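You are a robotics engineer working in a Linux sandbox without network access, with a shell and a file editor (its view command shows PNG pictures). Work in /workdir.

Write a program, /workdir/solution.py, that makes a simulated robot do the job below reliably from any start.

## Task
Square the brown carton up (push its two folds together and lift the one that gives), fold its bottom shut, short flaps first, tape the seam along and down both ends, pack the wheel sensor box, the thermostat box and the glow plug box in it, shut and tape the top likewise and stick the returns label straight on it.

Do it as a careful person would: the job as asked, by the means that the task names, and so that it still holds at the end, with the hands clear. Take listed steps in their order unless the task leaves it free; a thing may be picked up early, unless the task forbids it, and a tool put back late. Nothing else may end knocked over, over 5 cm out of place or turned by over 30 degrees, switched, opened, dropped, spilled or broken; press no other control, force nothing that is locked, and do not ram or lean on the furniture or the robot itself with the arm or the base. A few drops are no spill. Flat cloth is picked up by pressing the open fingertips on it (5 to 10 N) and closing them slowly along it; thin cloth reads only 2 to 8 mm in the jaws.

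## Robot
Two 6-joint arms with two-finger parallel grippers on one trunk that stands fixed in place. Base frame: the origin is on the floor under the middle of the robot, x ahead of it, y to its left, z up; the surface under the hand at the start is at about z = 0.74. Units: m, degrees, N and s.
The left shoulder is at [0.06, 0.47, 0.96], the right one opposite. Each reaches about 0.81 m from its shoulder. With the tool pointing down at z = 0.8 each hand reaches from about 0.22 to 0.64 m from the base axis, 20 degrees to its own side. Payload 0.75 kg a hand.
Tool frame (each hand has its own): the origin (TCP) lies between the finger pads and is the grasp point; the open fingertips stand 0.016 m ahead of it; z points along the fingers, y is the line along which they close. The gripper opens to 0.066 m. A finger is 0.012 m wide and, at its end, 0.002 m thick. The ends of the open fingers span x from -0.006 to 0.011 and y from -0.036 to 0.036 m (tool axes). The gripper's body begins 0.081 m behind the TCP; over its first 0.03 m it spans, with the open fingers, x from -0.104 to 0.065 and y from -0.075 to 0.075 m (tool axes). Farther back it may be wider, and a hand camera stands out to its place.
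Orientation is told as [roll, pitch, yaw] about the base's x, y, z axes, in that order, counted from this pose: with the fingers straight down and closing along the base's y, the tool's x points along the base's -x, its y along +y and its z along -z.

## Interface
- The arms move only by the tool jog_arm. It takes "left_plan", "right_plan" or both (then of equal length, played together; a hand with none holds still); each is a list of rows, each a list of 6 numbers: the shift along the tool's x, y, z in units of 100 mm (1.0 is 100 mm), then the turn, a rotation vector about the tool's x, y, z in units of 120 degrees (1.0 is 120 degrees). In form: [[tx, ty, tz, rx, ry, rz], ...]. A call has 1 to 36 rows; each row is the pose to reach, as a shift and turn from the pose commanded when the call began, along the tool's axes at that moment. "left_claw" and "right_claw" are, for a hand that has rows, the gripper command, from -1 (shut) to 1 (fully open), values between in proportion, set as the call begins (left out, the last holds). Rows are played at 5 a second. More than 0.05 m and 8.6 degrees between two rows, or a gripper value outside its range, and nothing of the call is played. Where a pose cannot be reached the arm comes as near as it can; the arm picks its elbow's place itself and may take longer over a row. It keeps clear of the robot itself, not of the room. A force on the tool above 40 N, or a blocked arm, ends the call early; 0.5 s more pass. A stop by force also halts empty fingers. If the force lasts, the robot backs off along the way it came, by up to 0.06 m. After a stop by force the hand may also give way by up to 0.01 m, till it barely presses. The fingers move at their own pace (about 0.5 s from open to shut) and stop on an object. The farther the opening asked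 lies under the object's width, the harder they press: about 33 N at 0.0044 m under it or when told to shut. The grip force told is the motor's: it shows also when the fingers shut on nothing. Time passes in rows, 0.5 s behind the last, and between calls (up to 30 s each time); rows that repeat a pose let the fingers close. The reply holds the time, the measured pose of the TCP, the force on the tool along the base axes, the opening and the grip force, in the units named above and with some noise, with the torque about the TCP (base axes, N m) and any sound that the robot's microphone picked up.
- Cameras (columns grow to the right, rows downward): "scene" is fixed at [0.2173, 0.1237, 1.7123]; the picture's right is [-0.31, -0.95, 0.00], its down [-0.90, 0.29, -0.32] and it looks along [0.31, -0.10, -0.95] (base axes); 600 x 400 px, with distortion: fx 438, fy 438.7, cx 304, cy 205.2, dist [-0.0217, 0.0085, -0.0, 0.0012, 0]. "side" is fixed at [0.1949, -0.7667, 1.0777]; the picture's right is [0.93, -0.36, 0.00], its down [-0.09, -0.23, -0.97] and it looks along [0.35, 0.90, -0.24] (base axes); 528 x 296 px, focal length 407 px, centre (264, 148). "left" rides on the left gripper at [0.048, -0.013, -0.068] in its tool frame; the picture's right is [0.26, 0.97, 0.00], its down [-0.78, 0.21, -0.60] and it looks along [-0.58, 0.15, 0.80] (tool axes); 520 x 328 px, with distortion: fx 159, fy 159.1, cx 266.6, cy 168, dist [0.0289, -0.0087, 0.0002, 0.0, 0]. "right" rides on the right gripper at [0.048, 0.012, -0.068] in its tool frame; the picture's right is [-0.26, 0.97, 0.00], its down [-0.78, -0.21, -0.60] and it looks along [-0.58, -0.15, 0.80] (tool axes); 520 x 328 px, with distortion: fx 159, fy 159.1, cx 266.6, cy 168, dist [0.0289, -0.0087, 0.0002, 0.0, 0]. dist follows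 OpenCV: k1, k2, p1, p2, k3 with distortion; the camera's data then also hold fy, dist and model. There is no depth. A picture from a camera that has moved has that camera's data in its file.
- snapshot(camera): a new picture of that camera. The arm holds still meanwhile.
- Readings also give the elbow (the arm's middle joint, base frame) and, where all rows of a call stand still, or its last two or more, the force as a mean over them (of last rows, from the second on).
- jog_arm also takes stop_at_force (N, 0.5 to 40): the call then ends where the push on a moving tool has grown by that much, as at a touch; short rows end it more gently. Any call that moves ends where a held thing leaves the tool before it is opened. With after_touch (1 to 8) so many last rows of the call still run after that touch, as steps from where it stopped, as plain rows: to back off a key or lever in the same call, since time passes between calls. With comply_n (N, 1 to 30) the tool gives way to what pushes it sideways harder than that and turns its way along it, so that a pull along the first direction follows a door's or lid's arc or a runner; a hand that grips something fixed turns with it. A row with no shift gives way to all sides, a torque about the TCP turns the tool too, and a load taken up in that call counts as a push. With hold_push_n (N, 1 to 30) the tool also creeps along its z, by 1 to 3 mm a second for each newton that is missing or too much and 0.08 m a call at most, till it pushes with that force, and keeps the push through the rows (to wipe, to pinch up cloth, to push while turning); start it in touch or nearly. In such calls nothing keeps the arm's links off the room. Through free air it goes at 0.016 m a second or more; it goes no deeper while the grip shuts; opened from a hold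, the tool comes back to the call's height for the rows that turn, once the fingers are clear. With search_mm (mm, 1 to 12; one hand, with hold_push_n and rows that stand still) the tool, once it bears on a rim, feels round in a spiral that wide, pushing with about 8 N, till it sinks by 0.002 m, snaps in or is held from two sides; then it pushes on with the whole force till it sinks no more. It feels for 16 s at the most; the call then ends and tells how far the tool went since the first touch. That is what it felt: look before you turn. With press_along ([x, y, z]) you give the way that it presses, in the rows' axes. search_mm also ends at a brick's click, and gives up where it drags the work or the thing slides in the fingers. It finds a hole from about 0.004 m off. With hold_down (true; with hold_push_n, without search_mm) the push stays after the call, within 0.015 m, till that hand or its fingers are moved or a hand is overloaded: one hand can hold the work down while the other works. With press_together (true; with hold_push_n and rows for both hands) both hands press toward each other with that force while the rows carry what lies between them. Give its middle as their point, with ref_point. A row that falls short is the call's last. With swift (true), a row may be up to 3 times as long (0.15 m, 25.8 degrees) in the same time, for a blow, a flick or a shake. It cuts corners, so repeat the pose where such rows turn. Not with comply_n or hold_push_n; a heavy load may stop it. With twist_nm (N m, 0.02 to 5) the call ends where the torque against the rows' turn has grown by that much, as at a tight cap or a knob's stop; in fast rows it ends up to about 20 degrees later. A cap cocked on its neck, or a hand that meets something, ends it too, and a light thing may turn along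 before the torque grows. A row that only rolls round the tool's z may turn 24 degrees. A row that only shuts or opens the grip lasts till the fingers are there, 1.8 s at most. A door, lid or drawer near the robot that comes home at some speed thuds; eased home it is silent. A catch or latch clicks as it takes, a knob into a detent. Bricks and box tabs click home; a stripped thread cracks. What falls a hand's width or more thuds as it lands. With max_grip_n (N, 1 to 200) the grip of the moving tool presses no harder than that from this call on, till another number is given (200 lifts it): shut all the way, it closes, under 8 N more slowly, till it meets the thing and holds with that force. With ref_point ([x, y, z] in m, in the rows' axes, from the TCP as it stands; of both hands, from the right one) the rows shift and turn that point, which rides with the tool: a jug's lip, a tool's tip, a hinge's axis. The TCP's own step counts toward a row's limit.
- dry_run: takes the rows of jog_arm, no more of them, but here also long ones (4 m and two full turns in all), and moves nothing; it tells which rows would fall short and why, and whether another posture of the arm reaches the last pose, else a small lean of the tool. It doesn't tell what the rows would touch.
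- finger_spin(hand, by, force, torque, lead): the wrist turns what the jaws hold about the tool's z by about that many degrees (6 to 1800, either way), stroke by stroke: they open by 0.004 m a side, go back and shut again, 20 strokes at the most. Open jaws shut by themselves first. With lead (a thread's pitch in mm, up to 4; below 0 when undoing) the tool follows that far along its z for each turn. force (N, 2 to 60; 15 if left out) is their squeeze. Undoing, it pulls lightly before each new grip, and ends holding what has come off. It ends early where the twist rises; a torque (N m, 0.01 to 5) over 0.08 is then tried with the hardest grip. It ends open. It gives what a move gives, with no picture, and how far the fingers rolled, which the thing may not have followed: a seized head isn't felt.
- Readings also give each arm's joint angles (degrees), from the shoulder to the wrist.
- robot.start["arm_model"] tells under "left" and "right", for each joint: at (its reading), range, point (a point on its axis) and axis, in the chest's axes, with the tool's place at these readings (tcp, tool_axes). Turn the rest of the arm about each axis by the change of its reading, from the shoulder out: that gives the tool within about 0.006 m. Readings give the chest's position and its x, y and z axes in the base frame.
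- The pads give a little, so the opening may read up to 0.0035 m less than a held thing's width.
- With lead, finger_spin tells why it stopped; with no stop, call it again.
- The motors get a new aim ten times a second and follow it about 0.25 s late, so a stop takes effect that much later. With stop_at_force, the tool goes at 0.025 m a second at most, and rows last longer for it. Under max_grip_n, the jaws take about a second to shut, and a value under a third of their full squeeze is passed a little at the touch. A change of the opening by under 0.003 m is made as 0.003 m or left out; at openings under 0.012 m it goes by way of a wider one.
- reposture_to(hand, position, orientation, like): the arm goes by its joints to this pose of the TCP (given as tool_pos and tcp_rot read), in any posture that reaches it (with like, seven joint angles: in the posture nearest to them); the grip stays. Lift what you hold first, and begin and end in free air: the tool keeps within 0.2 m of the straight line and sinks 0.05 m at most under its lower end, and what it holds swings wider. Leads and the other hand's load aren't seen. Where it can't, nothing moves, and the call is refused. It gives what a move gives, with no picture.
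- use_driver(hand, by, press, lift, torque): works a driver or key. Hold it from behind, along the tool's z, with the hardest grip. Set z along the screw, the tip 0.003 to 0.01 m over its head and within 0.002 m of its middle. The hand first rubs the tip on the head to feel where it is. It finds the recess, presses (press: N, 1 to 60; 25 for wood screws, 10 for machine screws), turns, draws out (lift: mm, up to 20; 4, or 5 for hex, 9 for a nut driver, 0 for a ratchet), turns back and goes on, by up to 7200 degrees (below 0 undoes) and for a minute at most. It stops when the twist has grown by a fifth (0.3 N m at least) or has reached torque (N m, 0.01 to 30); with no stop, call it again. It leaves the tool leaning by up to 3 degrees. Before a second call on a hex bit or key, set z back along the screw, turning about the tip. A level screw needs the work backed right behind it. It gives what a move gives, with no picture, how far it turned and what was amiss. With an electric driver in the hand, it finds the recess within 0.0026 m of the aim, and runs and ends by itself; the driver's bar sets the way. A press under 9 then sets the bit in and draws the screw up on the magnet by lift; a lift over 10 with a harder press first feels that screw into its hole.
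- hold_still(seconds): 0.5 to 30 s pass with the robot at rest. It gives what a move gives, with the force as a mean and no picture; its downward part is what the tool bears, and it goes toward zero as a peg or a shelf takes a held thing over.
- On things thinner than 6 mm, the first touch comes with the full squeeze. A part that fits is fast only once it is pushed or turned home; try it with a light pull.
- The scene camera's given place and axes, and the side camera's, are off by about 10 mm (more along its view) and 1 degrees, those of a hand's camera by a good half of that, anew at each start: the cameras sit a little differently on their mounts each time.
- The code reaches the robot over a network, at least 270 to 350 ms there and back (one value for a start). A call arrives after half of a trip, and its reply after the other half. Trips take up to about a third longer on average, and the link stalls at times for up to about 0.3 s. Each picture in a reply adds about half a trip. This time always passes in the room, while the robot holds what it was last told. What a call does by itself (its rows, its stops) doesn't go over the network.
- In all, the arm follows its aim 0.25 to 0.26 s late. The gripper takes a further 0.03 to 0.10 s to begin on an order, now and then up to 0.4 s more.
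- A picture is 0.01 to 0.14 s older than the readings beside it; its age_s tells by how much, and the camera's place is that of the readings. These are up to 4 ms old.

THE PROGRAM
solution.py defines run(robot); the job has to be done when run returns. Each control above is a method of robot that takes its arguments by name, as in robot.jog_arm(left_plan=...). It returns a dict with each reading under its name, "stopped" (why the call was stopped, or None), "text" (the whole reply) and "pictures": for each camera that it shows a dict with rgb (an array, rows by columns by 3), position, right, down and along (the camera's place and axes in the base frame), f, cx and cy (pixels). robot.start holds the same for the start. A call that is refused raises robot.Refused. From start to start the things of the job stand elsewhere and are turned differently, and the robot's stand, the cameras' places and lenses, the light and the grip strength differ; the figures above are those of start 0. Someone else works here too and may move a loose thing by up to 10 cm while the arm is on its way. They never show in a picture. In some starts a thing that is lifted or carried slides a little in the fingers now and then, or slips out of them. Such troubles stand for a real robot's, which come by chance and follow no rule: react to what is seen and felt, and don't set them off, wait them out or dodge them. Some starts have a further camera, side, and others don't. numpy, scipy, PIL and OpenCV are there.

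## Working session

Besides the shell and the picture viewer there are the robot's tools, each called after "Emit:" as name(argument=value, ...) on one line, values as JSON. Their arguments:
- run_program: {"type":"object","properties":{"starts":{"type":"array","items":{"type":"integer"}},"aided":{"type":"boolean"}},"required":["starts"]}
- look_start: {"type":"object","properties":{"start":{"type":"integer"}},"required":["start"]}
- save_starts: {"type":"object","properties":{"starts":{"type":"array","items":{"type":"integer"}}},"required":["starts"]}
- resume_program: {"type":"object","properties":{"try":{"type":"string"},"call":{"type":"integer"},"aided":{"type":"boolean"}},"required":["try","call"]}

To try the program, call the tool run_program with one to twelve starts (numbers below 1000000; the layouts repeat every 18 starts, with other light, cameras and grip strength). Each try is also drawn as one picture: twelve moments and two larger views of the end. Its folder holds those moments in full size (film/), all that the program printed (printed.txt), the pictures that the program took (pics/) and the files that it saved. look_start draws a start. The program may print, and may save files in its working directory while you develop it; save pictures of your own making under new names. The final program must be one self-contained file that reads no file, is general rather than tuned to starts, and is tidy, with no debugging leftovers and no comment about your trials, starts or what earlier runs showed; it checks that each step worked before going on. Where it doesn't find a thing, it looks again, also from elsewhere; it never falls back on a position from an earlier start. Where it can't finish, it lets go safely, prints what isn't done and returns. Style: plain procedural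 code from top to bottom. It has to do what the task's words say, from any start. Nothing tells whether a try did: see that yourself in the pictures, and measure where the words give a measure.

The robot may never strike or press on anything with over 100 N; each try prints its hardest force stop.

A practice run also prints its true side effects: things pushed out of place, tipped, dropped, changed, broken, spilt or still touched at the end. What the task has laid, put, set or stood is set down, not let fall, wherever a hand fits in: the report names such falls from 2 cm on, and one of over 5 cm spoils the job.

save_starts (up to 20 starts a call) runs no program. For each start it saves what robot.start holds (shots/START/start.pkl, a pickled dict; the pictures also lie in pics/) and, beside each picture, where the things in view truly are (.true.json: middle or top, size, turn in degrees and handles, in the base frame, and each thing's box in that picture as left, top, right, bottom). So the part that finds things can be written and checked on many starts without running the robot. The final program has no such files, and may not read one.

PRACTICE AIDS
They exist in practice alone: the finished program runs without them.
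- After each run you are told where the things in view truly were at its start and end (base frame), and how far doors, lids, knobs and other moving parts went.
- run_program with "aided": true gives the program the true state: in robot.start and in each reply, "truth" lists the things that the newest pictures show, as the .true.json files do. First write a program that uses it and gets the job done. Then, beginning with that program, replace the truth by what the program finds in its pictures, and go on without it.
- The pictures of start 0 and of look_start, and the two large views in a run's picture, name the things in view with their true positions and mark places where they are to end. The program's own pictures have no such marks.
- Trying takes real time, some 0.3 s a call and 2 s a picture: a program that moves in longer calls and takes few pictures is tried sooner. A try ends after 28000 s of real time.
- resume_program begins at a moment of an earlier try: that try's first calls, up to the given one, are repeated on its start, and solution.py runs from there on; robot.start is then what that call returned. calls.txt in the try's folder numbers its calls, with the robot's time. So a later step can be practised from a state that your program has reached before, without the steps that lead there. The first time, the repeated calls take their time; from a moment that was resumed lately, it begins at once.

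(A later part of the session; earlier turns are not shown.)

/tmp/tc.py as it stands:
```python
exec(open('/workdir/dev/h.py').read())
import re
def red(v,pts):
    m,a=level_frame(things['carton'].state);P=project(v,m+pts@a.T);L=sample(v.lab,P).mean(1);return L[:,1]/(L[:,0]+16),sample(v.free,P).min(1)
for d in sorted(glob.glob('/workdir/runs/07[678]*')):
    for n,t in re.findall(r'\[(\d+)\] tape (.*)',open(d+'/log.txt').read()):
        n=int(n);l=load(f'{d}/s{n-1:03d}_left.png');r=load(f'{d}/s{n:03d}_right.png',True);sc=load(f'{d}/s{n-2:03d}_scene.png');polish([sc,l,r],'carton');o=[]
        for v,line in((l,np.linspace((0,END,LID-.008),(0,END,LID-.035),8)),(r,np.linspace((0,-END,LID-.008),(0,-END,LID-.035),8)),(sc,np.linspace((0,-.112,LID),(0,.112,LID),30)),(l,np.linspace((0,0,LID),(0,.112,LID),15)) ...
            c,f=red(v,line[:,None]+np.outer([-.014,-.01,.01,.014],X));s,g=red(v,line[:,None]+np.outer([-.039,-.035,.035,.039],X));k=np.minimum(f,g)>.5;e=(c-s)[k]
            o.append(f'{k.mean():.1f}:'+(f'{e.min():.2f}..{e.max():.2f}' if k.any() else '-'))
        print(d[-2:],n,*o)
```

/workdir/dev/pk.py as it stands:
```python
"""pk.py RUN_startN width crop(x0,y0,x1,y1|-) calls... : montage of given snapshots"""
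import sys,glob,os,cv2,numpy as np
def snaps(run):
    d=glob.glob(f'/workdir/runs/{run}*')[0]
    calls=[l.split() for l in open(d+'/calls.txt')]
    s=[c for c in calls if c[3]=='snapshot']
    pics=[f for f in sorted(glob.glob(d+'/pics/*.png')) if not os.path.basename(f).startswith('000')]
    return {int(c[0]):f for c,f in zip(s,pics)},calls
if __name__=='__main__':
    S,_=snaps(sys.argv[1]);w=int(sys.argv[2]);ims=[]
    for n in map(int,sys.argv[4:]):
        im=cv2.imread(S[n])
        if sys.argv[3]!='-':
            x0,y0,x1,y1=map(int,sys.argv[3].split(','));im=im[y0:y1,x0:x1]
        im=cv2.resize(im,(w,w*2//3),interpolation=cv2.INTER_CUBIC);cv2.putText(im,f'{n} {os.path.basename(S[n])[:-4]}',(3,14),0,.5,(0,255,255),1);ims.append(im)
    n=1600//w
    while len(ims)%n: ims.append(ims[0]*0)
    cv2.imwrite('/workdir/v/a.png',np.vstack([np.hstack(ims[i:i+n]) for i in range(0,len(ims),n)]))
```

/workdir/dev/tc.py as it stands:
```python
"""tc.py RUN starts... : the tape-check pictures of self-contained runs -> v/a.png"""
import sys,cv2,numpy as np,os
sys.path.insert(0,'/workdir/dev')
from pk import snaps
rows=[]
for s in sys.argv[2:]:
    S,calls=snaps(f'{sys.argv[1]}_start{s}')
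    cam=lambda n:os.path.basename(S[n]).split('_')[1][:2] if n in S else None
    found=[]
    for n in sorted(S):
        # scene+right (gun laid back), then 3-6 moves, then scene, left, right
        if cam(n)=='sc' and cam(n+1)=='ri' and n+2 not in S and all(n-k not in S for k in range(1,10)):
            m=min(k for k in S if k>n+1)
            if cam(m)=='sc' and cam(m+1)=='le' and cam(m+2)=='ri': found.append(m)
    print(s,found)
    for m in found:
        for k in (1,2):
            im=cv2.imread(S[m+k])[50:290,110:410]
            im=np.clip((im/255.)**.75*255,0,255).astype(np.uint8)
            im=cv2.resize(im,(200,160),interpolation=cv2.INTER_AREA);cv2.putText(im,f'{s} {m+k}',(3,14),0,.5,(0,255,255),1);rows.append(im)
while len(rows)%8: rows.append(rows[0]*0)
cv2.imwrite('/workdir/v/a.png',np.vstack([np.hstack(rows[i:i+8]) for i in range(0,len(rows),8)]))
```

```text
truly, at the end (base frame, m): brown carton middle [0.509, -0.003, 0.792], turned -53.0 degrees; wheel sensor box middle [0.4, -0.09, 0.765], turned -53.0 degrees; brown carton inside top [0.439, -0.055, 0.748], turned -53.0 degrees; thermostat box middle [0.484, -0.029, 0.765], turned 126.0 degrees; glow plug box middle [0.44, -0.058, 0.761], turned 127.0 degrees; returns label middle [0.407, -0.086, 0.845], turned -143.0 degrees; label feeder middle [0.441, -0.322, 0.777], turned -92.0 degrees; brown carton back wall middle [0.374, -0.112, 0.792], turned to 92.2 degrees (shut 90.0, open 0.0)
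truly, parts that move: brown carton back bottom flap turns from 90 (shut) to 0 (open) degrees: 0 at the start, 0 to 90.3 on the way, 90 at the end; brown carton back wall turns from 90 (shut) to 0 (open) degrees: 178 at the start, 46.7 to 178 on the way, 92.2 at the end; brown carton front bottom flap turns from 90 (shut) to 0 (open) degrees: 0 at the start, -0.8 to 90.3 on the way, 90 at the end; brown carton left bottom flap turns from 90 (shut) to 0 (open) degrees: 0 at the start, -1.8 to 151.1 on the way, 89.7 at the end; brown carton back top flap turns from 90 (shut) to 0 (open) degrees: 0 at the start, -3.4 to 90.3 on the way, 90.2 at the end; brown carton left wall turns from 90 (shut) to 0 (open) degrees: 2 at the start, 2 to 133.3 on the way, 87.8 at the end; brown carton front top flap turns from 90 (shut) to 0 (open) degrees: 0 at the start, -0.1 to 90.3 on the way, 90.2 at the end; brown carton left top flap turns from 90 (shut) to 0 (open) degrees: 0 at the start, -0.8 to 152.3 on the way, 92.7 at the end
Trouble while packing the glow plug box: the glow plug box is not seen where it should be.
The carton is packed, taped and labelled.

start 573: the program ran to its end; ended at 1477 s after 530 calls; force stops 0; side effects: none; picture: runs/187_start573/film.png
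truly, at the start (base frame, m): wheel sensor box middle [0.404, 0.362, 0.758], turned 173.0 degrees; brown carton inside top [0.435, 0.065, 0.828], turned -90.0 degrees; thermostat box middle [0.462, 0.237, 0.76], turned 87.0 degrees; glow plug box middle [0.627, 0.277, 0.754], turned -83.0 degrees; returns label middle [0.405, -0.33, 0.815], turned -90.0 degrees; brown carton left bottom flap middle [0.39, 0.1, 0.749], turned to 0.0 degrees (shut 90.0, open 0.0); brown carton back bottom flap middle [0.386, -0.105, 0.752], turned to 0.0 degrees (shut 90.0, open 0.0); brown carton front bottom flap middle [0.386, 0.065, 0.742], turned to 0.0 degrees (shut 90.0, open 0.0); brown carton left wall middle [0.48, 0.1, 0.749], turned to 2.0 degrees (shut 90.0, open 0.0); brown carton back wall middle [0.48, -0.105, 0.752], turned to 178.0 degrees (shut 90.0, open 0.0); brown carton left top flap middle [0.57, 0.1, 0.749], turned to 0.0 degrees (shut 90.0, open 0.0); brown carton front top flap middle [0.574, 0.065, 0.742], turned to 0.0 degrees (shut 90.0, open 0.0); label feeder middle [0.431, -0.33, 0.777], turned -90.0 degrees; brown carton back top flap middle [0.574, -0.105, 0.752], turned to 0.0 degrees (shut 90.0, open 0.0); brown carton right top flap middle [0.57, -0.14, 0.745], turned to -0.0 degrees (shut 90.0, open 0.0)
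truly, at the end (base frame, m): brown carton middle [0.494, -0.002, 0.792], turned -49.0 degrees; wheel sensor box middle [0.39, -0.099, 0.765], turned 132.0 degrees; brown carton inside top [0.429, -0.06, 0.748], turned -49.0 degrees; thermostat box middle [0.469, -0.024, 0.765], turned 132.0 degrees; glow plug box middle [0.43, -0.064, 0.761], turned -49.0 degrees; returns label middle [0.4, -0.09, 0.846], turned -138.0 degrees; label feeder middle [0.431, -0.33, 0.777], turned -90.0 degrees; brown carton back wall middle [0.368, -0.121, 0.792], turned to 92.1 degrees (shut 90.0, open 0.0); brown carton back top flap middle [0.4, -0.093, 0.843], turned to 90.2 degrees (shut 90.0, open 0.0)
truly, parts that move: brown carton left bottom flap turns from 90 (shut) to 0 (open) degrees: 0 at the start, -1.6 to 152.3 on the way, 89.7 at the end; brown carton back bottom flap turns from 90 (shut) to 0 (open) degrees: 0 at the start, -0.6 to 90.3 on the way, 90 at the end; brown carton front bottom flap turns from 90 (shut) to 0 (open) degrees: 0 at the start, -1.1 to 90.6 on the way, 90 at the end; brown carton left wall turns from 90 (shut) to 0 (open) degrees: 2 at the start, 2 to 133.1 on the way, 87.9 at the end; brown carton back wall turns from 90 (shut) to 0 (open) degrees: 178 at the start, 46.9 to 178 on the way, 92.1 at the end; brown carton left top flap turns from 90 (shut) to 0 (open) degrees: 0 at the start, -0.2 to 152.8 on the way, 92.9 at the end; brown carton front top flap turns from 90 (shut) to 0 (open) degrees: 0 at the start, -0.8 to 90.3 on the way, 90.2 at the end; brown carton back top flap turns from 90 (shut) to 0 (open) degrees: 0 at the start, -3.3 to 90.3 on the way, 90.2 at the end
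Trouble while turning the carton over: the jaws get no proper grip.
The carton is packed, taped and labelled.

start 574: the program ran to its end; ended at 1449 s after 504 calls; force stops 0; side effects: none; picture: runs/187_start574/film.png
truly, at the start (base frame, m): brown carton middle [0.48, 0.065, 0.742], turned -90.0 degrees; wheel sensor box middle [0.377, 0.229, 0.758], turned 0.0 degrees; brown carton inside top [0.435, 0.065, 0.828], turned -90.0 degrees; thermostat box middle [0.437, 0.324, 0.76], turned -152.0 degrees; glow plug box middle [0.59, 0.281, 0.754], turned -174.0 degrees; returns label middle [0.405, -0.33, 0.815], turned -90.0 degrees; brown carton back bottom flap middle [0.386, -0.105, 0.752], turned to 0.0 degrees (shut 90.0, open 0.0); brown carton right bottom flap middle [0.39, -0.14, 0.745], turned to -0.0 degrees (shut 90.0, open 0.0); brown carton back wall middle [0.48, -0.105, 0.752], turned to 178.0 degrees (shut 90.0, open 0.0); brown carton front bottom flap middle [0.386, 0.065, 0.742], turned to 0.0 degrees (shut 90.0, open 0.0); brown carton left bottom flap middle [0.39, 0.1, 0.749], turned to 0.0 degrees (shut 90.0, open 0.0); brown carton left wall middle [0.48, 0.1, 0.749], turned to 2.0 degrees (shut 90.0, open 0.0); brown carton back top flap middle [0.574, -0.105, 0.752], turned to 0.0 degrees (shut 90.0, open 0.0); label feeder middle [0.431, -0.33, 0.777], turned -90.0 degrees; brown carton left top flap middle [0.57, 0.1, 0.749], turned to 0.0 degrees (shut 90.0, open 0.0); brown carton front top flap middle [0.574, 0.065, 0.742], turned to 0.0 degrees (shut 90.0, open 0.0)
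truly, at the end (base frame, m): brown carton middle [0.495, 0.002, 0.792], turned -50.0 degrees; wheel sensor box middle [0.391, -0.094, 0.765], turned -47.0 degrees; brown carton inside top [0.428, -0.054, 0.748], turned -50.0 degrees; thermostat box middle [0.472, -0.024, 0.765], turned 128.0 degrees; glow plug box middle [0.428, -0.055, 0.761], turned 130.0 degrees; returns label middle [0.398, -0.086, 0.845], turned -140.0 degrees; label feeder middle [0.431, -0.33, 0.777], turned -90.0 degrees; brown carton back wall middle [0.366, -0.114, 0.792], turned to 92.1 degrees (shut 90.0, open 0.0); brown carton back top flap middle [0.399, -0.086, 0.843], turned to 90.2 degrees (shut 90.0, open 0.0); red tape gun middle [0.623, -0.431, 0.769], turned -98.0 degrees
truly, parts that move: brown carton back bottom flap turns from 90 (shut) to 0 (open) degrees: 0 at the start, -0.8 to 90.3 on the way, 90 at the end; brown carton right bottom flap turns from 90 (shut) to 0 (open) degrees: -0 at the start, -1 to 146.5 on the way, 89.7 at the end; brown carton back wall turns from 90 (shut) to 0 (open) degrees: 178 at the start, 45 to 178 on the way, 92.1 at the end; brown carton front bottom flap turns from 90 (shut) to 0 (open) degrees: 0 at the start, -2.5 to 90.3 on the way, 90 at the end; brown carton left bottom flap turns from 90 (shut) to 0 (open) degrees: 0 at the start, -0.6 to 152.8 on the way, 89.7 at the end; brown carton left wall turns from 90 (shut) to 0 (open) degrees: 2 at the start, 2 to 135 on the way, 87.9 at the end; brown carton back top flap turns from 90 (shut) to 0 (open) degrees: 0 at the start, -3.5 to 90.3 on the way, 90.2 at the end; brown carton left top flap turns from 90 (shut) to 0 (open) degrees: 0 at the start, -0.1 to 152.1 on the way, 92.6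 at the end
The carton is packed, taped and labelled.

start 575: the program ran to its end; ended at 1319 s after 471 calls; force stops 0; side effects: none; picture: runs/187_start575/film.png
truly, at the start (base frame, m): brown carton middle [0.48, 0.065, 0.742], turned -90.0 degrees; wheel sensor box middle [0.37, 0.302, 0.758], turned 10.0 degrees; brown carton inside top [0.435, 0.065, 0.828], turned -90.0 degrees; thermostat box middle [0.47, 0.275, 0.76], turned -96.0 degrees; glow plug box middle [0.594, 0.353, 0.754], turned 111.0 degrees; returns label middle [0.405, -0.33, 0.815], turned -90.0 degrees; brown carton back bottom flap middle [0.386, -0.105, 0.752], turned to 0.0 degrees (shut 90.0, open 0.0); brown carton front bottom flap middle [0.386, 0.065, 0.742], turned to 0.0 degrees (shut 90.0, open 0.0); brown carton left bottom flap middle [0.39, 0.1, 0.749], turned to 0.0 degrees (shut 90.0, open 0.0); brown carton right bottom flap middle [0.39, -0.14, 0.745], turned to -0.0 degrees (shut 90.0, open 0.0); brown carton back wall middle [0.48, -0.105, 0.752], turned to 178.0 degrees (shut 90.0, open 0.0); brown carton left wall middle [0.48, 0.1, 0.749], turned to 2.0 degrees (shut 90.0, open 0.0); brown carton back top flap middle [0.574, -0.105, 0.752], turned to 0.0 degrees (shut 90.0, open 0.0); brown carton front top flap middle [0.574, 0.065, 0.742], turned to 0.0 degrees (shut 90.0, open 0.0); brown carton left top flap middle [0.57, 0.1, 0.749], turned to 0.0 degrees (shut 90.0, open 0.0); label feeder middle [0.431, -0.33, 0.777], turned -90.0 degrees
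truly, at the end (base frame, m): brown carton middle [0.5, 0.008, 0.792], turned -51.0 degrees; wheel sensor box middle [0.393, -0.083, 0.765], turned -52.0 degrees; brown carton inside top [0.433, -0.047, 0.748], turned -51.0 degrees; thermostat box middle [0.477, -0.017, 0.765], turned 129.0 degrees; glow plug box middle [0.432, -0.049, 0.761], turned 128.0 degrees; returns label middle [0.402, -0.075, 0.845], turned -143.0 degrees; label feeder middle [0.431, -0.33, 0.777], turned -90.0 degrees; brown carton back wall middle [0.369, -0.106, 0.792], turned to 92.2 degrees (shut 90.0, open 0.0)
truly, parts that move: brown carton back bottom flap turns from 90 (shut) to 0 (open) degrees: 0 at the start, -0.4 to 90.3 on the way, 90 at the end; brown carton front bottom flap turns from 90 (shut) to 0 (open) degrees: 0 at the start, -0.4 to 90.3 on the way, 90 at the end; brown carton left bottom flap turns from 90 (shut) to 0 (open) degrees: 0 at the start, 0 to 152.7 on the way, 89.7 at the end; brown carton right bottom flap turns from 90 (shut) to 0 (open) degrees: -0 at the start, -0 to 146.7 on the way, 89.7 at the end; brown carton back wall turns from 90 (shut) to 0 (open) degrees: 178 at the start, 45 to 178 on the way, 92.2 at the end; brown carton left wall turns from 90 (shut) to 0 (open) degrees: 2 at the start, 2 to 135 on the way, 87.8 at the end; brown carton back top flap turns from 90 (shut) to 0 (open) degrees: 0 at the start, -3.3 to 90.3 on the way, 90.2 at the end; brown carton front top flap turns from 90 (shut) to 0 (open) degrees: 0 at the start, 0 to 90.3 on the way, 90.2 at the end
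The carton is packed, taped and labelled.

start 576: the program ran to its end; ended at 1348 s after 485 calls; force stops 0; side effects: none; picture: runs/187_start576/film.png
truly, at the start (base frame, m): brown carton middle [0.48, 0.065, 0.742], turned -90.0 degrees; wheel sensor box middle [0.374, 0.247, 0.758], turned -177.0 degrees; brown carton inside top [0.435, 0.065, 0.828], turned -90.0 degrees; thermostat box middle [0.511, 0.342, 0.76], turned -53.0 degrees; glow plug box middle [0.623, 0.282, 0.754], turned 59.0 degrees; returns label middle [0.405, -0.33, 0.815], turned -90.0 degrees; brown carton back bottom flap middle [0.386, -0.105, 0.752], turned to 0.0 degrees (shut 90.0, open 0.0); brown carton right bottom flap middle [0.39, -0.14, 0.745], turned to -0.0 degrees (shut 90.0, open 0.0); brown carton back wall middle [0.48, -0.105, 0.752], turned to 178.0 degrees (shut 90.0, open 0.0); brown carton left wall middle [0.48, 0.1, 0.749], turned to 2.0 degrees (shut 90.0, open 0.0); brown carton front bottom flap middle [0.386, 0.065, 0.742], turned to 0.0 degrees (shut 90.0, open 0.0); brown carton left bottom flap middle [0.39, 0.1, 0.749], turned to 0.0 degrees (shut 90.0, open 0.0); brown carton left top flap middle [0.57, 0.1, 0.749], turned to 0.0 degrees (shut 90.0, open 0.0); brown carton back top flap middle [0.574, -0.105, 0.752], turned to 0.0 degrees (shut 90.0, open 0.0); label feeder middle [0.431, -0.33, 0.777], turned -90.0 degrees; brown carton front top flap middle [0.574, 0.065, 0.742], turned to 0.0 degrees (shut 90.0, open 0.0)
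truly, at the end (base frame, m): brown carton middle [0.516, -0.003, 0.792], turned -52.0 degrees; wheel sensor box middle [0.409, -0.092, 0.765], turned 131.0 degrees; brown carton inside top [0.448, -0.057, 0.748], turned -52.0 degrees; thermostat box middle [0.493, -0.027, 0.765], turned -53.0 degrees; glow plug box middle [0.45, -0.061, 0.761], turned -51.0 degrees; returns label middle [0.419, -0.085, 0.845], turned -142.0 degrees; label feeder middle [0.431, -0.33, 0.777], turned -90.0 degrees; brown carton back wall middle [0.384, -0.116, 0.792], turned to 92.2 degrees (shut 90.0, open 0.0); red tape gun middle [0.62, -0.413, 0.769], turned -96.0 degrees; brown carton back top flap middle [0.418, -0.089, 0.843], turned to 90.2 degrees (shut 90.0, open 0.0)
truly, parts that move: brown carton back bottom flap turns from 90 (shut) to 0 (open) degrees: 0 at the start, -0.6 to 90.3 on the way, 90 at the end; brown carton right bottom flap turns from 90 (shut) to 0 (open) degrees: -0 at the start, -0 to 147.2 on the way, 89.7 at the end; brown carton back wall turns from 90 (shut) to 0 (open) degrees: 178 at the start, 45 to 178 on the way, 92.2 at the end; brown carton left wall turns from 90 (shut) to 0 (open) degrees: 2 at the start, 2 to 135 on the way, 87.8 at the end; brown carton front bottom flap turns from 90 (shut) to 0 (open) degrees: 0 at the start, -0.5 to 90.3 on the way, 90 at the end; brown carton left bottom flap turns from 90 (shut) to 0 (open) degrees: 0 at the start, -0.3 to 151 on the way, 89.7 at the end; brown carton left top flap turns from 90 (shut) to 0 (open) degrees: 0 at the start, -0.7 to 152.4 on the way, 92.7 at the end; brown carton back top flap turns from 90 (shut) to 0 (open) degrees: 0 at the start, -3.4 to 90.3 on the way, 90.2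 at the end
The carton is packed, taped and labelled.

start 577: the program ran to its end; ended at 1393 s after 497 calls; force stops 0; side effects: none; picture: runs/187_start577/film.png
truly, at the start (base frame, m): brown carton middle [0.48, 0.065, 0.742], turned -90.0 degrees; wheel sensor box middle [0.369, 0.326, 0.758], turned -115.0 degrees; brown carton inside top [0.435, 0.065, 0.828], turned -90.0 degrees; thermostat box middle [0.508, 0.246, 0.76], turned 143.0 degrees; glow plug box middle [0.58, 0.343, 0.754], turned -174.0 degrees; returns label middle [0.405, -0.33, 0.815], turned -90.0 degrees; brown carton back bottom flap middle [0.386, -0.105, 0.752], turned to 0.0 degrees (shut 90.0, open 0.0); brown carton back wall middle [0.48, -0.105, 0.752], turned to 178.0 degrees (shut 90.0, open 0.0); brown carton front bottom flap middle [0.386, 0.065, 0.742], turned to 0.0 degrees (shut 90.0, open 0.0); brown carton left bottom flap middle [0.39, 0.1, 0.749], turned to 0.0 degrees (shut 90.0, open 0.0); label feeder middle [0.431, -0.33, 0.777], turned -90.0 degrees; brown carton back top flap middle [0.574, -0.105, 0.752], turned to 0.0 degrees (shut 90.0, open 0.0); brown carton right top flap middle [0.57, -0.14, 0.745], turned to -0.0 degrees (shut 90.0, open 0.0); brown carton left wall middle [0.48, 0.1, 0.749], turned to 2.0 degrees (shut 90.0, open 0.0); brown carton front top flap middle [0.574, 0.065, 0.742], turned to 0.0 degrees (shut 90.0, open 0.0); brown carton left top flap middle [0.57, 0.1, 0.749], turned to 0.0 degrees (shut 90.0, open 0.0)
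truly, at the end (base frame, m): brown carton middle [0.515, 0.011, 0.792], turned -52.0 degrees; wheel sensor box middle [0.406, -0.082, 0.765], turned 129.0 degrees; brown carton inside top [0.446, -0.043, 0.748], turned -52.0 degrees; thermostat box middle [0.49, -0.012, 0.765], turned 128.0 degrees; glow plug box middle [0.446, -0.045, 0.761], turned 129.0 degrees; returns label middle [0.416, -0.074, 0.845], turned -143.0 degrees; label feeder middle [0.431, -0.33, 0.777], turned -90.0 degrees; red tape gun middle [0.623, -0.414, 0.769], turned -99.0 degrees; brown carton back wall middle [0.382, -0.101, 0.792], turned to 92.2 degrees (shut 90.0, open 0.0)
truly, parts that move: brown carton back bottom flap turns from 90 (shut) to 0 (open) degrees: 0 at the start, 0 to 90.3 on the way, 90 at the end; brown carton back wall turns from 90 (shut) to 0 (open) degrees: 178 at the start, 45 to 178 on the way, 92.2 at the end; brown carton front bottom flap turns from 90 (shut) to 0 (open) degrees: 0 at the start, -0.1 to 90.3 on the way, 90 at the end; brown carton left bottom flap turns from 90 (shut) to 0 (open) degrees: 0 at the start, -0.8 to 153 on the way, 89.7 at the end; brown carton back top flap turns from 90 (shut) to 0 (open) degrees: 0 at the start, -3.3 to 90.3 on the way, 90.2 at the end; brown carton right top flap turns from 90 (shut) to 0 (open) degrees: -0 at the start, -0.7 to 146.9 on the way, 90 at the end; brown carton left wall turns from 90 (shut) to 0 (open) degrees: 2 at the start, 2 to 135 on the way, 87.8 at the end; brown carton front top flap turns from 90 (shut) to 0 (open) degrees: 0 at the start, 0 to 90.3 on the way, 90.2 at the end
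Trouble while packing the thermostat box: stopped in row 1 (left hand): the held thing left the tool; the commanded pose is now the measured one.
The carton is packed, taped and labelled.

start 578: the program ran to its end; ended at 1575 s after 558 calls; force stops 0; side effects: none; picture: runs/187_start578/film.png
truly, at the start (base frame, m): brown carton middle [0.48, 0.065, 0.742], turned -90.0 degrees; wheel sensor box middle [0.355, 0.306, 0.758], turned 128.0 degrees; brown carton inside top [0.435, 0.065, 0.828], turned -90.0 degrees; thermostat box middle [0.467, 0.246, 0.76], turned 22.0 degrees; glow plug box middle [0.65, 0.334, 0.754], turned 60.0 degrees; returns label middle [0.405, -0.33, 0.815], turned -90.0 degrees; brown carton back bottom flap middle [0.386, -0.105, 0.752], turned to 0.0 degrees (shut 90.0, open 0.0); brown carton left bottom flap middle [0.39, 0.1, 0.749], turned to 0.0 degrees (shut 90.0, open 0.0); brown carton front bottom flap middle [0.386, 0.065, 0.742], turned to 0.0 degrees (shut 90.0, open 0.0); brown carton left wall middle [0.48, 0.1, 0.749], turned to 2.0 degrees (shut 90.0, open 0.0); brown carton back wall middle [0.48, -0.105, 0.752], turned to 178.0 degrees (shut 90.0, open 0.0); brown carton left top flap middle [0.57, 0.1, 0.749], turned to 0.0 degrees (shut 90.0, open 0.0); label feeder middle [0.431, -0.33, 0.777], turned -90.0 degrees; brown carton front top flap middle [0.574, 0.065, 0.742], turned to 0.0 degrees (shut 90.0, open 0.0); brown carton back top flap middle [0.574, -0.105, 0.752], turned to 0.0 degrees (shut 90.0, open 0.0); brown carton right top flap middle [0.57, -0.14, 0.745], turned to -0.0 degrees (shut 90.0, open 0.0)
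truly, at the end (base frame, m): brown carton middle [0.501, 0.004, 0.792], turned -52.0 degrees; wheel sensor box middle [0.392, -0.085, 0.765], turned 127.0 degrees; brown carton inside top [0.433, -0.049, 0.748], turned -52.0 degrees; thermostat box middle [0.472, -0.014, 0.765], turned -52.0 degrees; glow plug box middle [0.434, -0.054, 0.761], turned -53.0 degrees; returns label middle [0.402, -0.08, 0.845], turned -143.0 degrees; label feeder middle [0.431, -0.33, 0.777], turned -90.0 degrees; brown carton back wall middle [0.368, -0.107, 0.792], turned to 92.1 degrees (shut 90.0, open 0.0); red tape gun middle [0.616, -0.426, 0.769], turned -98.0 degrees
truly, parts that move: brown carton back bottom flap turns from 90 (shut) to 0 (open) degrees: 0 at the start, -1.4 to 90.3 on the way, 90 at the end; brown carton left bottom flap turns from 90 (shut) to 0 (open) degrees: 0 at the start, -0.9 to 152.9 on the way, 89.7 at the end; brown carton front bottom flap turns from 90 (shut) to 0 (open) degrees: 0 at the start, -1.1 to 90.3 on the way, 90 at the end; brown carton left wall turns from 90 (shut) to 0 (open) degrees: 2 at the start, 2 to 135 on the way, 87.9 at the end; brown carton back wall turns from 90 (shut) to 0 (open) degrees: 178 at the start, 45 to 178 on the way, 92.1 at the end; brown carton left top flap turns from 90 (shut) to 0 (open) degrees: 0 at the start, -0.3 to 149.5 on the way, 90.9 at the end; brown carton front top flap turns from 90 (shut) to 0 (open) degrees: 0 at the start, -1.1 to 90.3 on the way, 90.2 at the end; brown carton back top flap turns from 90 (shut) to 0 (open) degrees: 0 at the start, -2.6 to 90.3 on the way, 90.2 at the end
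Trouble while shutting and taping the top: it found no way there; nothing moved.
The carton is packed, taped and labelled.

start 579: the program ran to its end; ended at 1426 s after 515 calls; force stops 0; side effects: none; picture: runs/187_start579/film.png
truly, at the start (base frame, m): brown carton middle [0.342, 0.123, 0.742], turned -70.0 degrees; wheel sensor box middle [0.54, 0.288, 0.758], turned -61.0 degrees; brown carton inside top [0.3, 0.108, 0.828], turned -70.0 degrees; thermostat box middle [0.281, 0.35, 0.76], turned -110.0 degrees; glow plug box middle [0.496, 0.391, 0.754], turned 172.0 degrees; returns label middle [0.279, -0.364, 0.815], turned -80.0 degrees; brown carton back bottom flap middle [0.311, -0.068, 0.752], turned to 0.0 degrees (shut 90.0, open 0.0); brown carton front bottom flap middle [0.254, 0.092, 0.742], turned to 0.0 degrees (shut 90.0, open 0.0); brown carton left bottom flap middle [0.246, 0.126, 0.749], turned to 0.0 degrees (shut 90.0, open 0.0); brown carton back wall middle [0.399, -0.037, 0.752], turned to 178.0 degrees (shut 90.0, open 0.0); brown carton right bottom flap middle [0.326, -0.1, 0.745], turned to -0.0 degrees (shut 90.0, open 0.0); brown carton left wall middle [0.33, 0.156, 0.749], turned to 2.0 degrees (shut 90.0, open 0.0); brown carton right wall middle [0.411, -0.07, 0.745], turned to 2.0 degrees (shut 90.0, open 0.0); brown carton back top flap middle [0.488, -0.006, 0.752], turned to 0.0 degrees (shut 90.0, open 0.0); brown carton front top flap middle [0.431, 0.154, 0.742], turned to 0.0 degrees (shut 90.0, open 0.0); brown carton left top flap middle [0.415, 0.186, 0.749], turned to 0.0 degrees (shut 90.0, open 0.0)
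truly, at the end (base frame, m): brown carton middle [0.5, -0.003, 0.792], turned -51.0 degrees; wheel sensor box middle [0.39, -0.095, 0.765], turned -51.0 degrees; brown carton inside top [0.433, -0.058, 0.748], turned -51.0 degrees; thermostat box middle [0.473, -0.021, 0.765], turned 129.0 degrees; glow plug box middle [0.431, -0.06, 0.761], turned 128.0 degrees; returns label middle [0.402, -0.088, 0.845], turned -142.0 degrees; label feeder middle [0.304, -0.359, 0.777], turned -80.0 degrees; red tape gun middle [0.58, -0.44, 0.769], turned -98.0 degrees; brown carton back wall middle [0.368, -0.116, 0.792], turned to 91.8 degrees (shut 90.0, open 0.0); brown carton back top flap middle [0.402, -0.089, 0.843], turned to 90.2 degrees (shut 90.0, open 0.0)
truly, parts that move: brown carton back bottom flap turns from 90 (shut) to 0 (open) degrees: 0 at the start, -0.1 to 90.3 on the way, 90 at the end; brown carton front bottom flap turns from 90 (shut) to 0 (open) degrees: 0 at the start, 0 to 90.3 on the way, 90 at the end; brown carton left bottom flap turns from 90 (shut) to 0 (open) degrees: 0 at the start, -0.7 to 152.1 on the way, 89.7 at the end; brown carton back wall turns from 90 (shut) to 0 (open) degrees: 178 at the start, 45.6 to 178 on the way, 91.8 at the end; brown carton right bottom flap turns from 90 (shut) to 0 (open) degrees: -0 at the start, -1 to 146.5 on the way, 89.7 at the end; brown carton left wall turns from 90 (shut) to 0 (open) degrees: 2 at the start, 2 to 134.4 on the way, 88.2 at the end; brown carton right wall turns from 90 (shut) to 0 (open) degrees: 2 at the start, 2 to 134.4 on the way, 88.2 at the end; brown carton back top flap turns from 90 (shut) to 0 (open) degrees: 0 at the start, -2.8 to 90.3 on the way, 90.2 at the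 end
The carton is packed, taped and labelled.

start 580: the program ran to its end; ended at 1292 s after 477 calls; force stops 0; side effects: none; picture: runs/187_start580/film.png
truly, at the start (base frame, m): brown carton middle [0.48, 0.065, 0.742], turned -90.0 degrees; wheel sensor box middle [0.359, 0.312, 0.758], turned -43.0 degrees; brown carton inside top [0.435, 0.065, 0.828], turned -90.0 degrees; thermostat box middle [0.645, 0.322, 0.76], turned -175.0 degrees; glow plug box middle [0.538, 0.305, 0.754], turned 118.0 degrees; returns label middle [0.405, -0.33, 0.815], turned -90.0 degrees; brown carton back bottom flap middle [0.386, -0.105, 0.752], turned to 0.0 degrees (shut 90.0, open 0.0); brown carton left bottom flap middle [0.39, 0.1, 0.749], turned to 0.0 degrees (shut 90.0, open 0.0); brown carton left wall middle [0.48, 0.1, 0.749], turned to 2.0 degrees (shut 90.0, open 0.0); brown carton left top flap middle [0.57, 0.1, 0.749], turned to 0.0 degrees (shut 90.0, open 0.0); brown carton front bottom flap middle [0.386, 0.065, 0.742], turned to 0.0 degrees (shut 90.0, open 0.0); brown carton back wall middle [0.48, -0.105, 0.752], turned to 178.0 degrees (shut 90.0, open 0.0); brown carton front top flap middle [0.574, 0.065, 0.742], turned to 0.0 degrees (shut 90.0, open 0.0); label feeder middle [0.431, -0.33, 0.777], turned -90.0 degrees; brown carton back top flap middle [0.574, -0.105, 0.752], turned to 0.0 degrees (shut 90.0, open 0.0); brown carton right top flap middle [0.57, -0.14, 0.745], turned to -0.0 degrees (shut 90.0, open 0.0)
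truly, at the end (base frame, m): brown carton middle [0.499, 0.007, 0.792], turned -51.0 degrees; wheel sensor box middle [0.389, -0.08, 0.765], turned -50.0 degrees; brown carton inside top [0.432, -0.047, 0.748], turned -51.0 degrees; thermostat box middle [0.476, -0.018, 0.765], turned 129.0 degrees; glow plug box middle [0.433, -0.051, 0.761], turned 129.0 degrees; returns label middle [0.402, -0.079, 0.845], turned -142.0 degrees; label feeder middle [0.431, -0.33, 0.777], turned -90.0 degrees; brown carton back wall middle [0.368, -0.106, 0.792], turned to 92.2 degrees (shut 90.0, open 0.0)
truly, parts that move: brown carton back bottom flap turns from 90 (shut) to 0 (open) degrees: 0 at the start, -0.9 to 90.3 on the way, 90 at the end; brown carton left bottom flap turns from 90 (shut) to 0 (open) degrees: 0 at the start, -0.9 to 153.4 on the way, 89.7 at the end; brown carton left wall turns from 90 (shut) to 0 (open) degrees: 2 at the start, 2 to 135 on the way, 87.8 at the end; brown carton left top flap turns from 90 (shut) to 0 (open) degrees: 0 at the start, -0.2 to 147 on the way, 89.9 at the end; brown carton front bottom flap turns from 90 (shut) to 0 (open) degrees: 0 at the start, -0.8 to 90.3 on the way, 90 at the end; brown carton back wall turns from 90 (shut) to 0 (open) degrees: 178 at the start, 45 to 178 on the way, 92.2 at the end; brown carton front top flap turns from 90 (shut) to 0 (open) degrees: 0 at the start, 0 to 90.3 on the way, 90.2 at the end; brown carton back top flap turns from 90 (shut) to 0 (open) degrees: 0 at the start, -3.3 to 90.3 on the way, 90.2 at the end
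The carton is packed, taped and labelled.
```

```bash
cd /workdir && python3 dev/tc.py 187 569 570 571 572 573 574 575 576 577 578 579 580; ls runs/187_start569 runs/187_start569/film; ls runs/187_start569/pics | tail -8; python3 - <<'EOF'
import glob,cv2,numpy as np
T=[]
for r,S in((180,[557,558,559,560,561,563,564,565,566,567,568]),(187,range(569,581))):
  for s in S:
    f=sorted(glob.glob(f'runs/{r}_start{s}/pics/*_left.png'))[-1]
    im=cv2.imread(f);im=cv2.resize(im[20:300,110:430],(320,280))
    cv2.putText(im,str(s),(4,18),0,.6,(0,255,255),2);T.append(im)
T.append(T[0]*0)
cv2.imwrite('v/b.png',np.vstack([np.hstack(T[i:i+6]) for i in range(0,24,6)]))
EOF
```

```text
569 [272, 510]
570 [199, 463]
571 [221, 447]
572 [199, 457]
573 [222, 485]
574 [198, 459]
575 [198, 427]
576 [200, 440]
577 [200, 452]
578 [223, 513]
579 [202, 470]
580 [200, 432]
runs/187_start569:
calls.txt
film
film.png
pics
printed.txt
solution.py

runs/187_start569/film:
00_0s.png
01_193s.png
02_594s.png
03_787s.png
04_954s.png
05_1013s.png
06_1166s.png
07_1265s.png
08_1327s.png
09_1405s.png
10_1483s.png
11_1514s.png
583_scene.json
583_scene.png
584_left.json
584_left.png
585_scene.json
585_scene.png
586_left.json
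586_left.png
```

View /workdir/v/a.png

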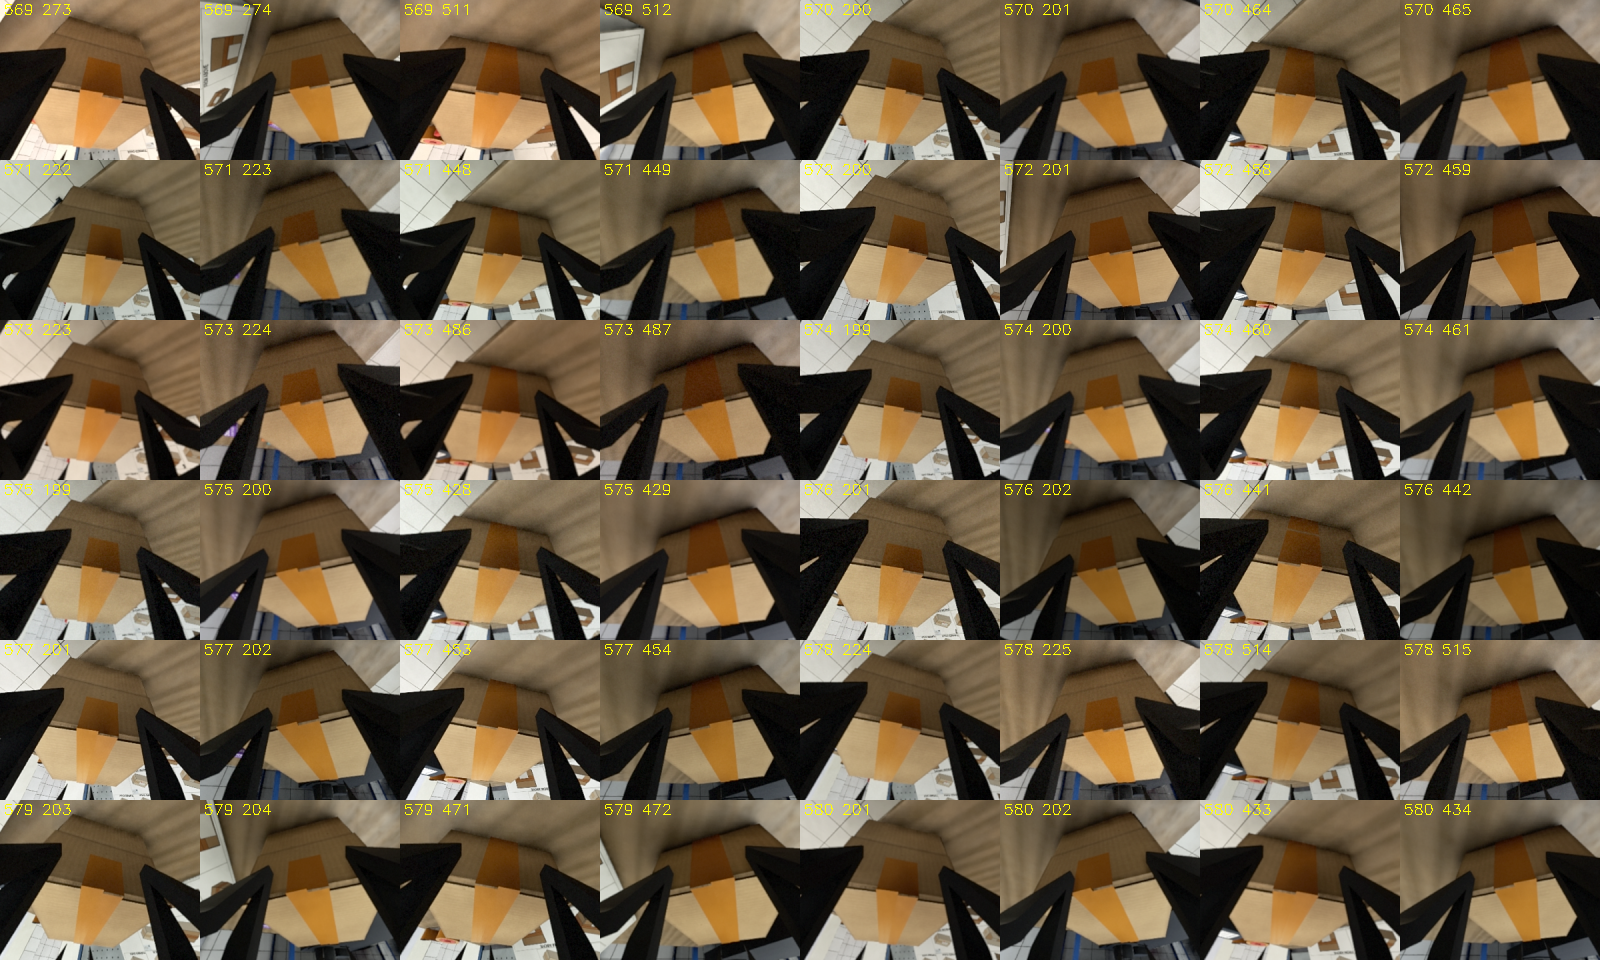

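View /workdir/v/b.png

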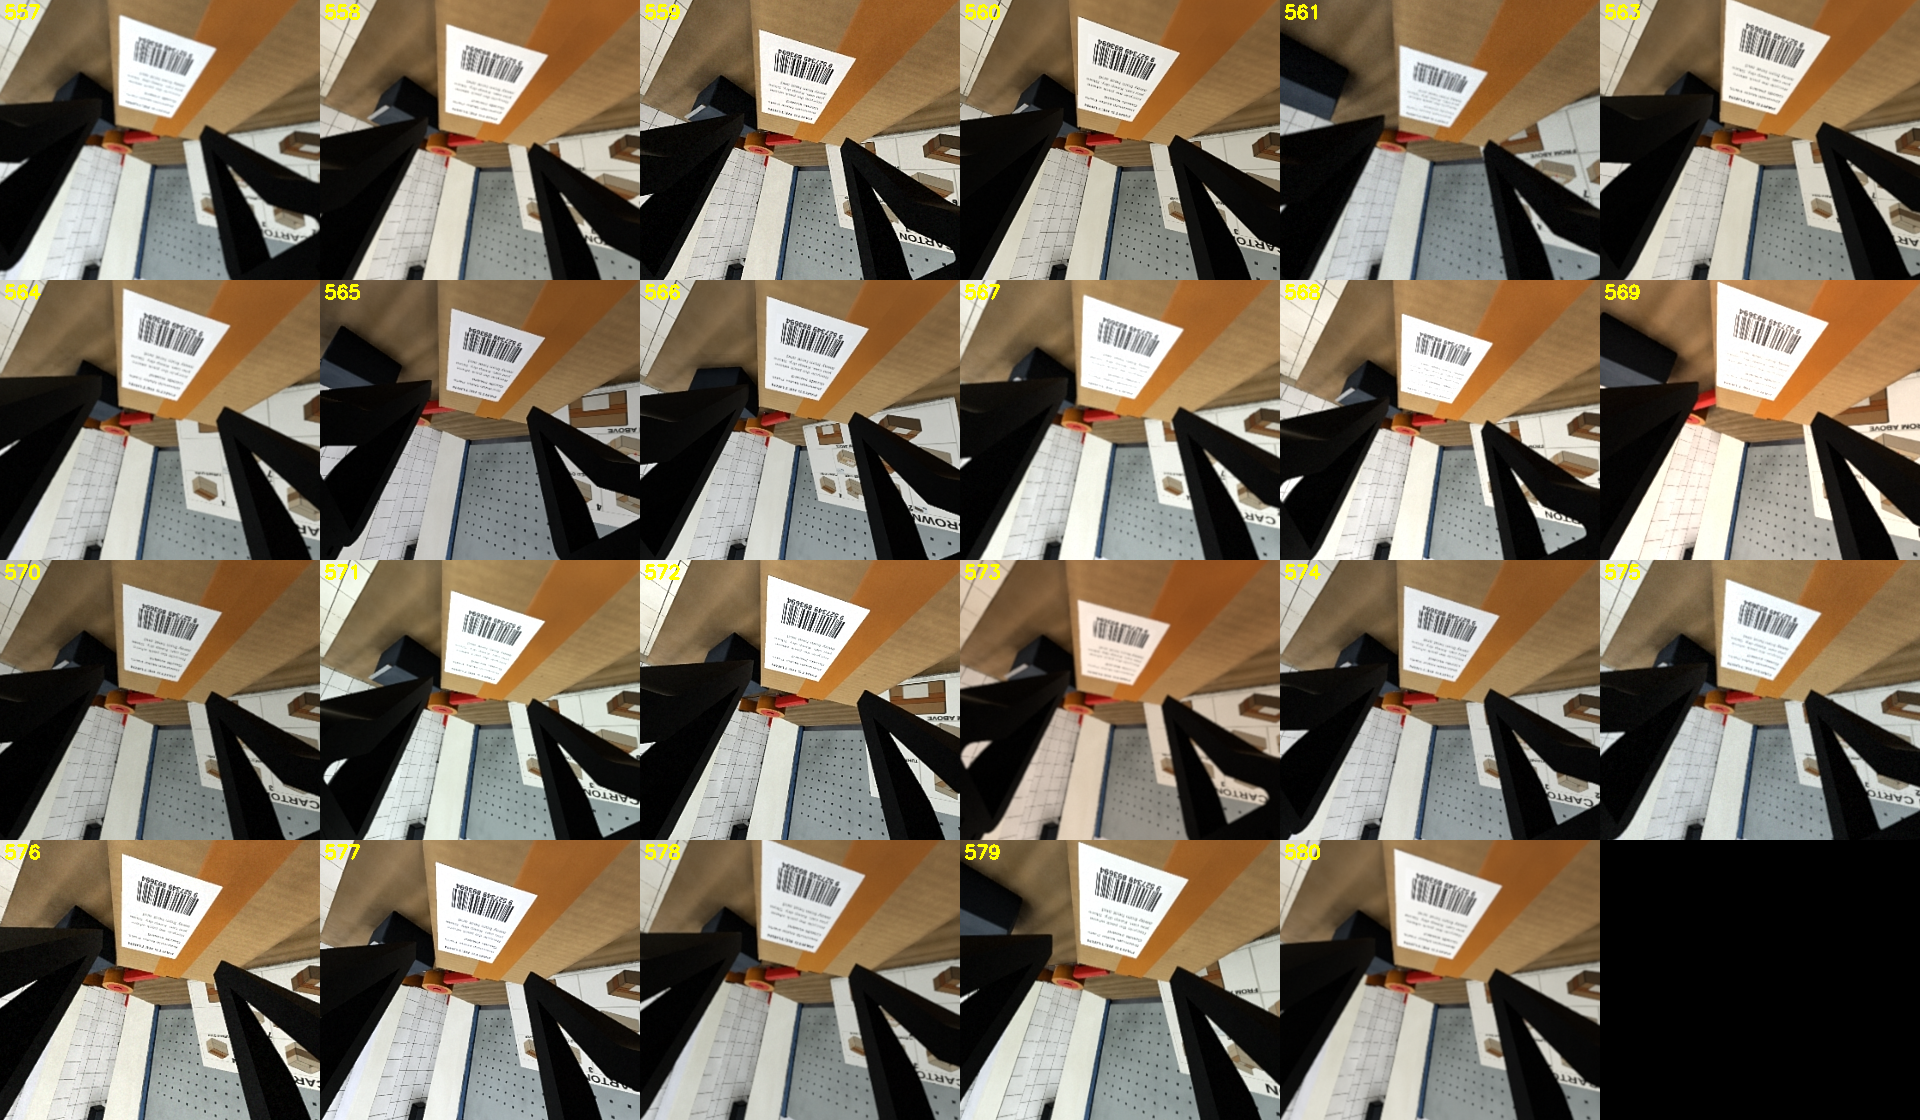

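View /workdir/runs/187_start578/film.png

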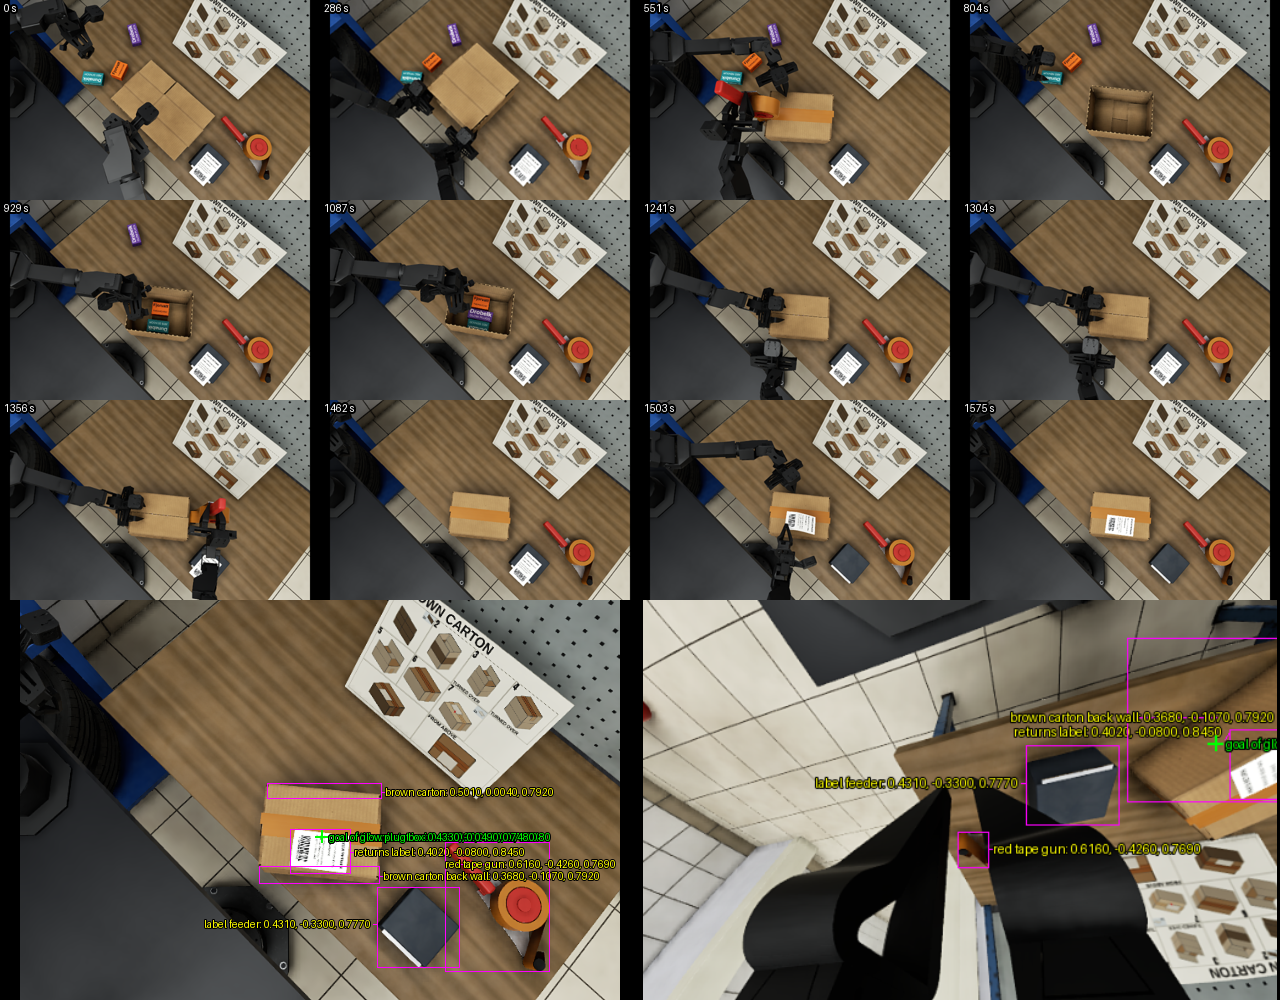

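```bash
cd /workdir && cmp solution.py runs/187_start580/solution.py && cmp solution.py runs/180_start557/solution.py && echo "same file as both batches"; python3 -m py_compile solution.py && echo ok; grep -H -E "Trouble|Not done|askew" runs/180_start*/printed.txt runs/187_start*/printed.txt | cut -c1-170
```

```text
same file as both batches
ok
runs/180_start561/printed.txt:Trouble while packing the glow plug box: stopped in row 4 (left hand): the held thing left the tool; the commanded pose is now the measured 
runs/180_start562/printed.txt:Trouble while squaring the carton: the carton is not seen where it should be.
runs/180_start562/printed.txt:Trouble while squaring the carton: the carton is not seen where it should be.
runs/180_start562/printed.txt:Trouble while squaring the carton: the carton is not seen where it should be.
runs/180_start562/printed.txt:Trouble while squaring the carton: the carton is not seen where it should be.
runs/180_start562/printed.txt:Trouble while squaring the carton: the carton is not seen where it should be.
runs/180_start562/printed.txt:Trouble while squaring the carton: the carton is not seen where it should be.
runs/180_start562/printed.txt:Trouble while squaring the carton: the carton is not found.
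runs/180_start562/printed.txt:Not done: squaring the carton, standing it bottom up, folding the bottom's short flaps, shutting and taping the bottom, turning the carton o
runs/180_start566/printed.txt:Trouble while squaring the carton: the carton did not stay square.
runs/187_start569/printed.txt:Trouble while finding the things: the cameras do not agree on where the things are.
runs/187_start572/printed.txt:Trouble while packing the glow plug box: the glow plug box is not seen where it should be.
runs/187_start573/printed.txt:Trouble while turning the carton over: the jaws get no proper grip.
runs/187_start577/printed.txt:Trouble while packing the thermostat box: stopped in row 1 (left hand): the held thing left the tool; the commanded pose is now the measured
runs/187_start578/printed.txt:Trouble while shutting and taping the top: it found no way there; nothing moved.
```

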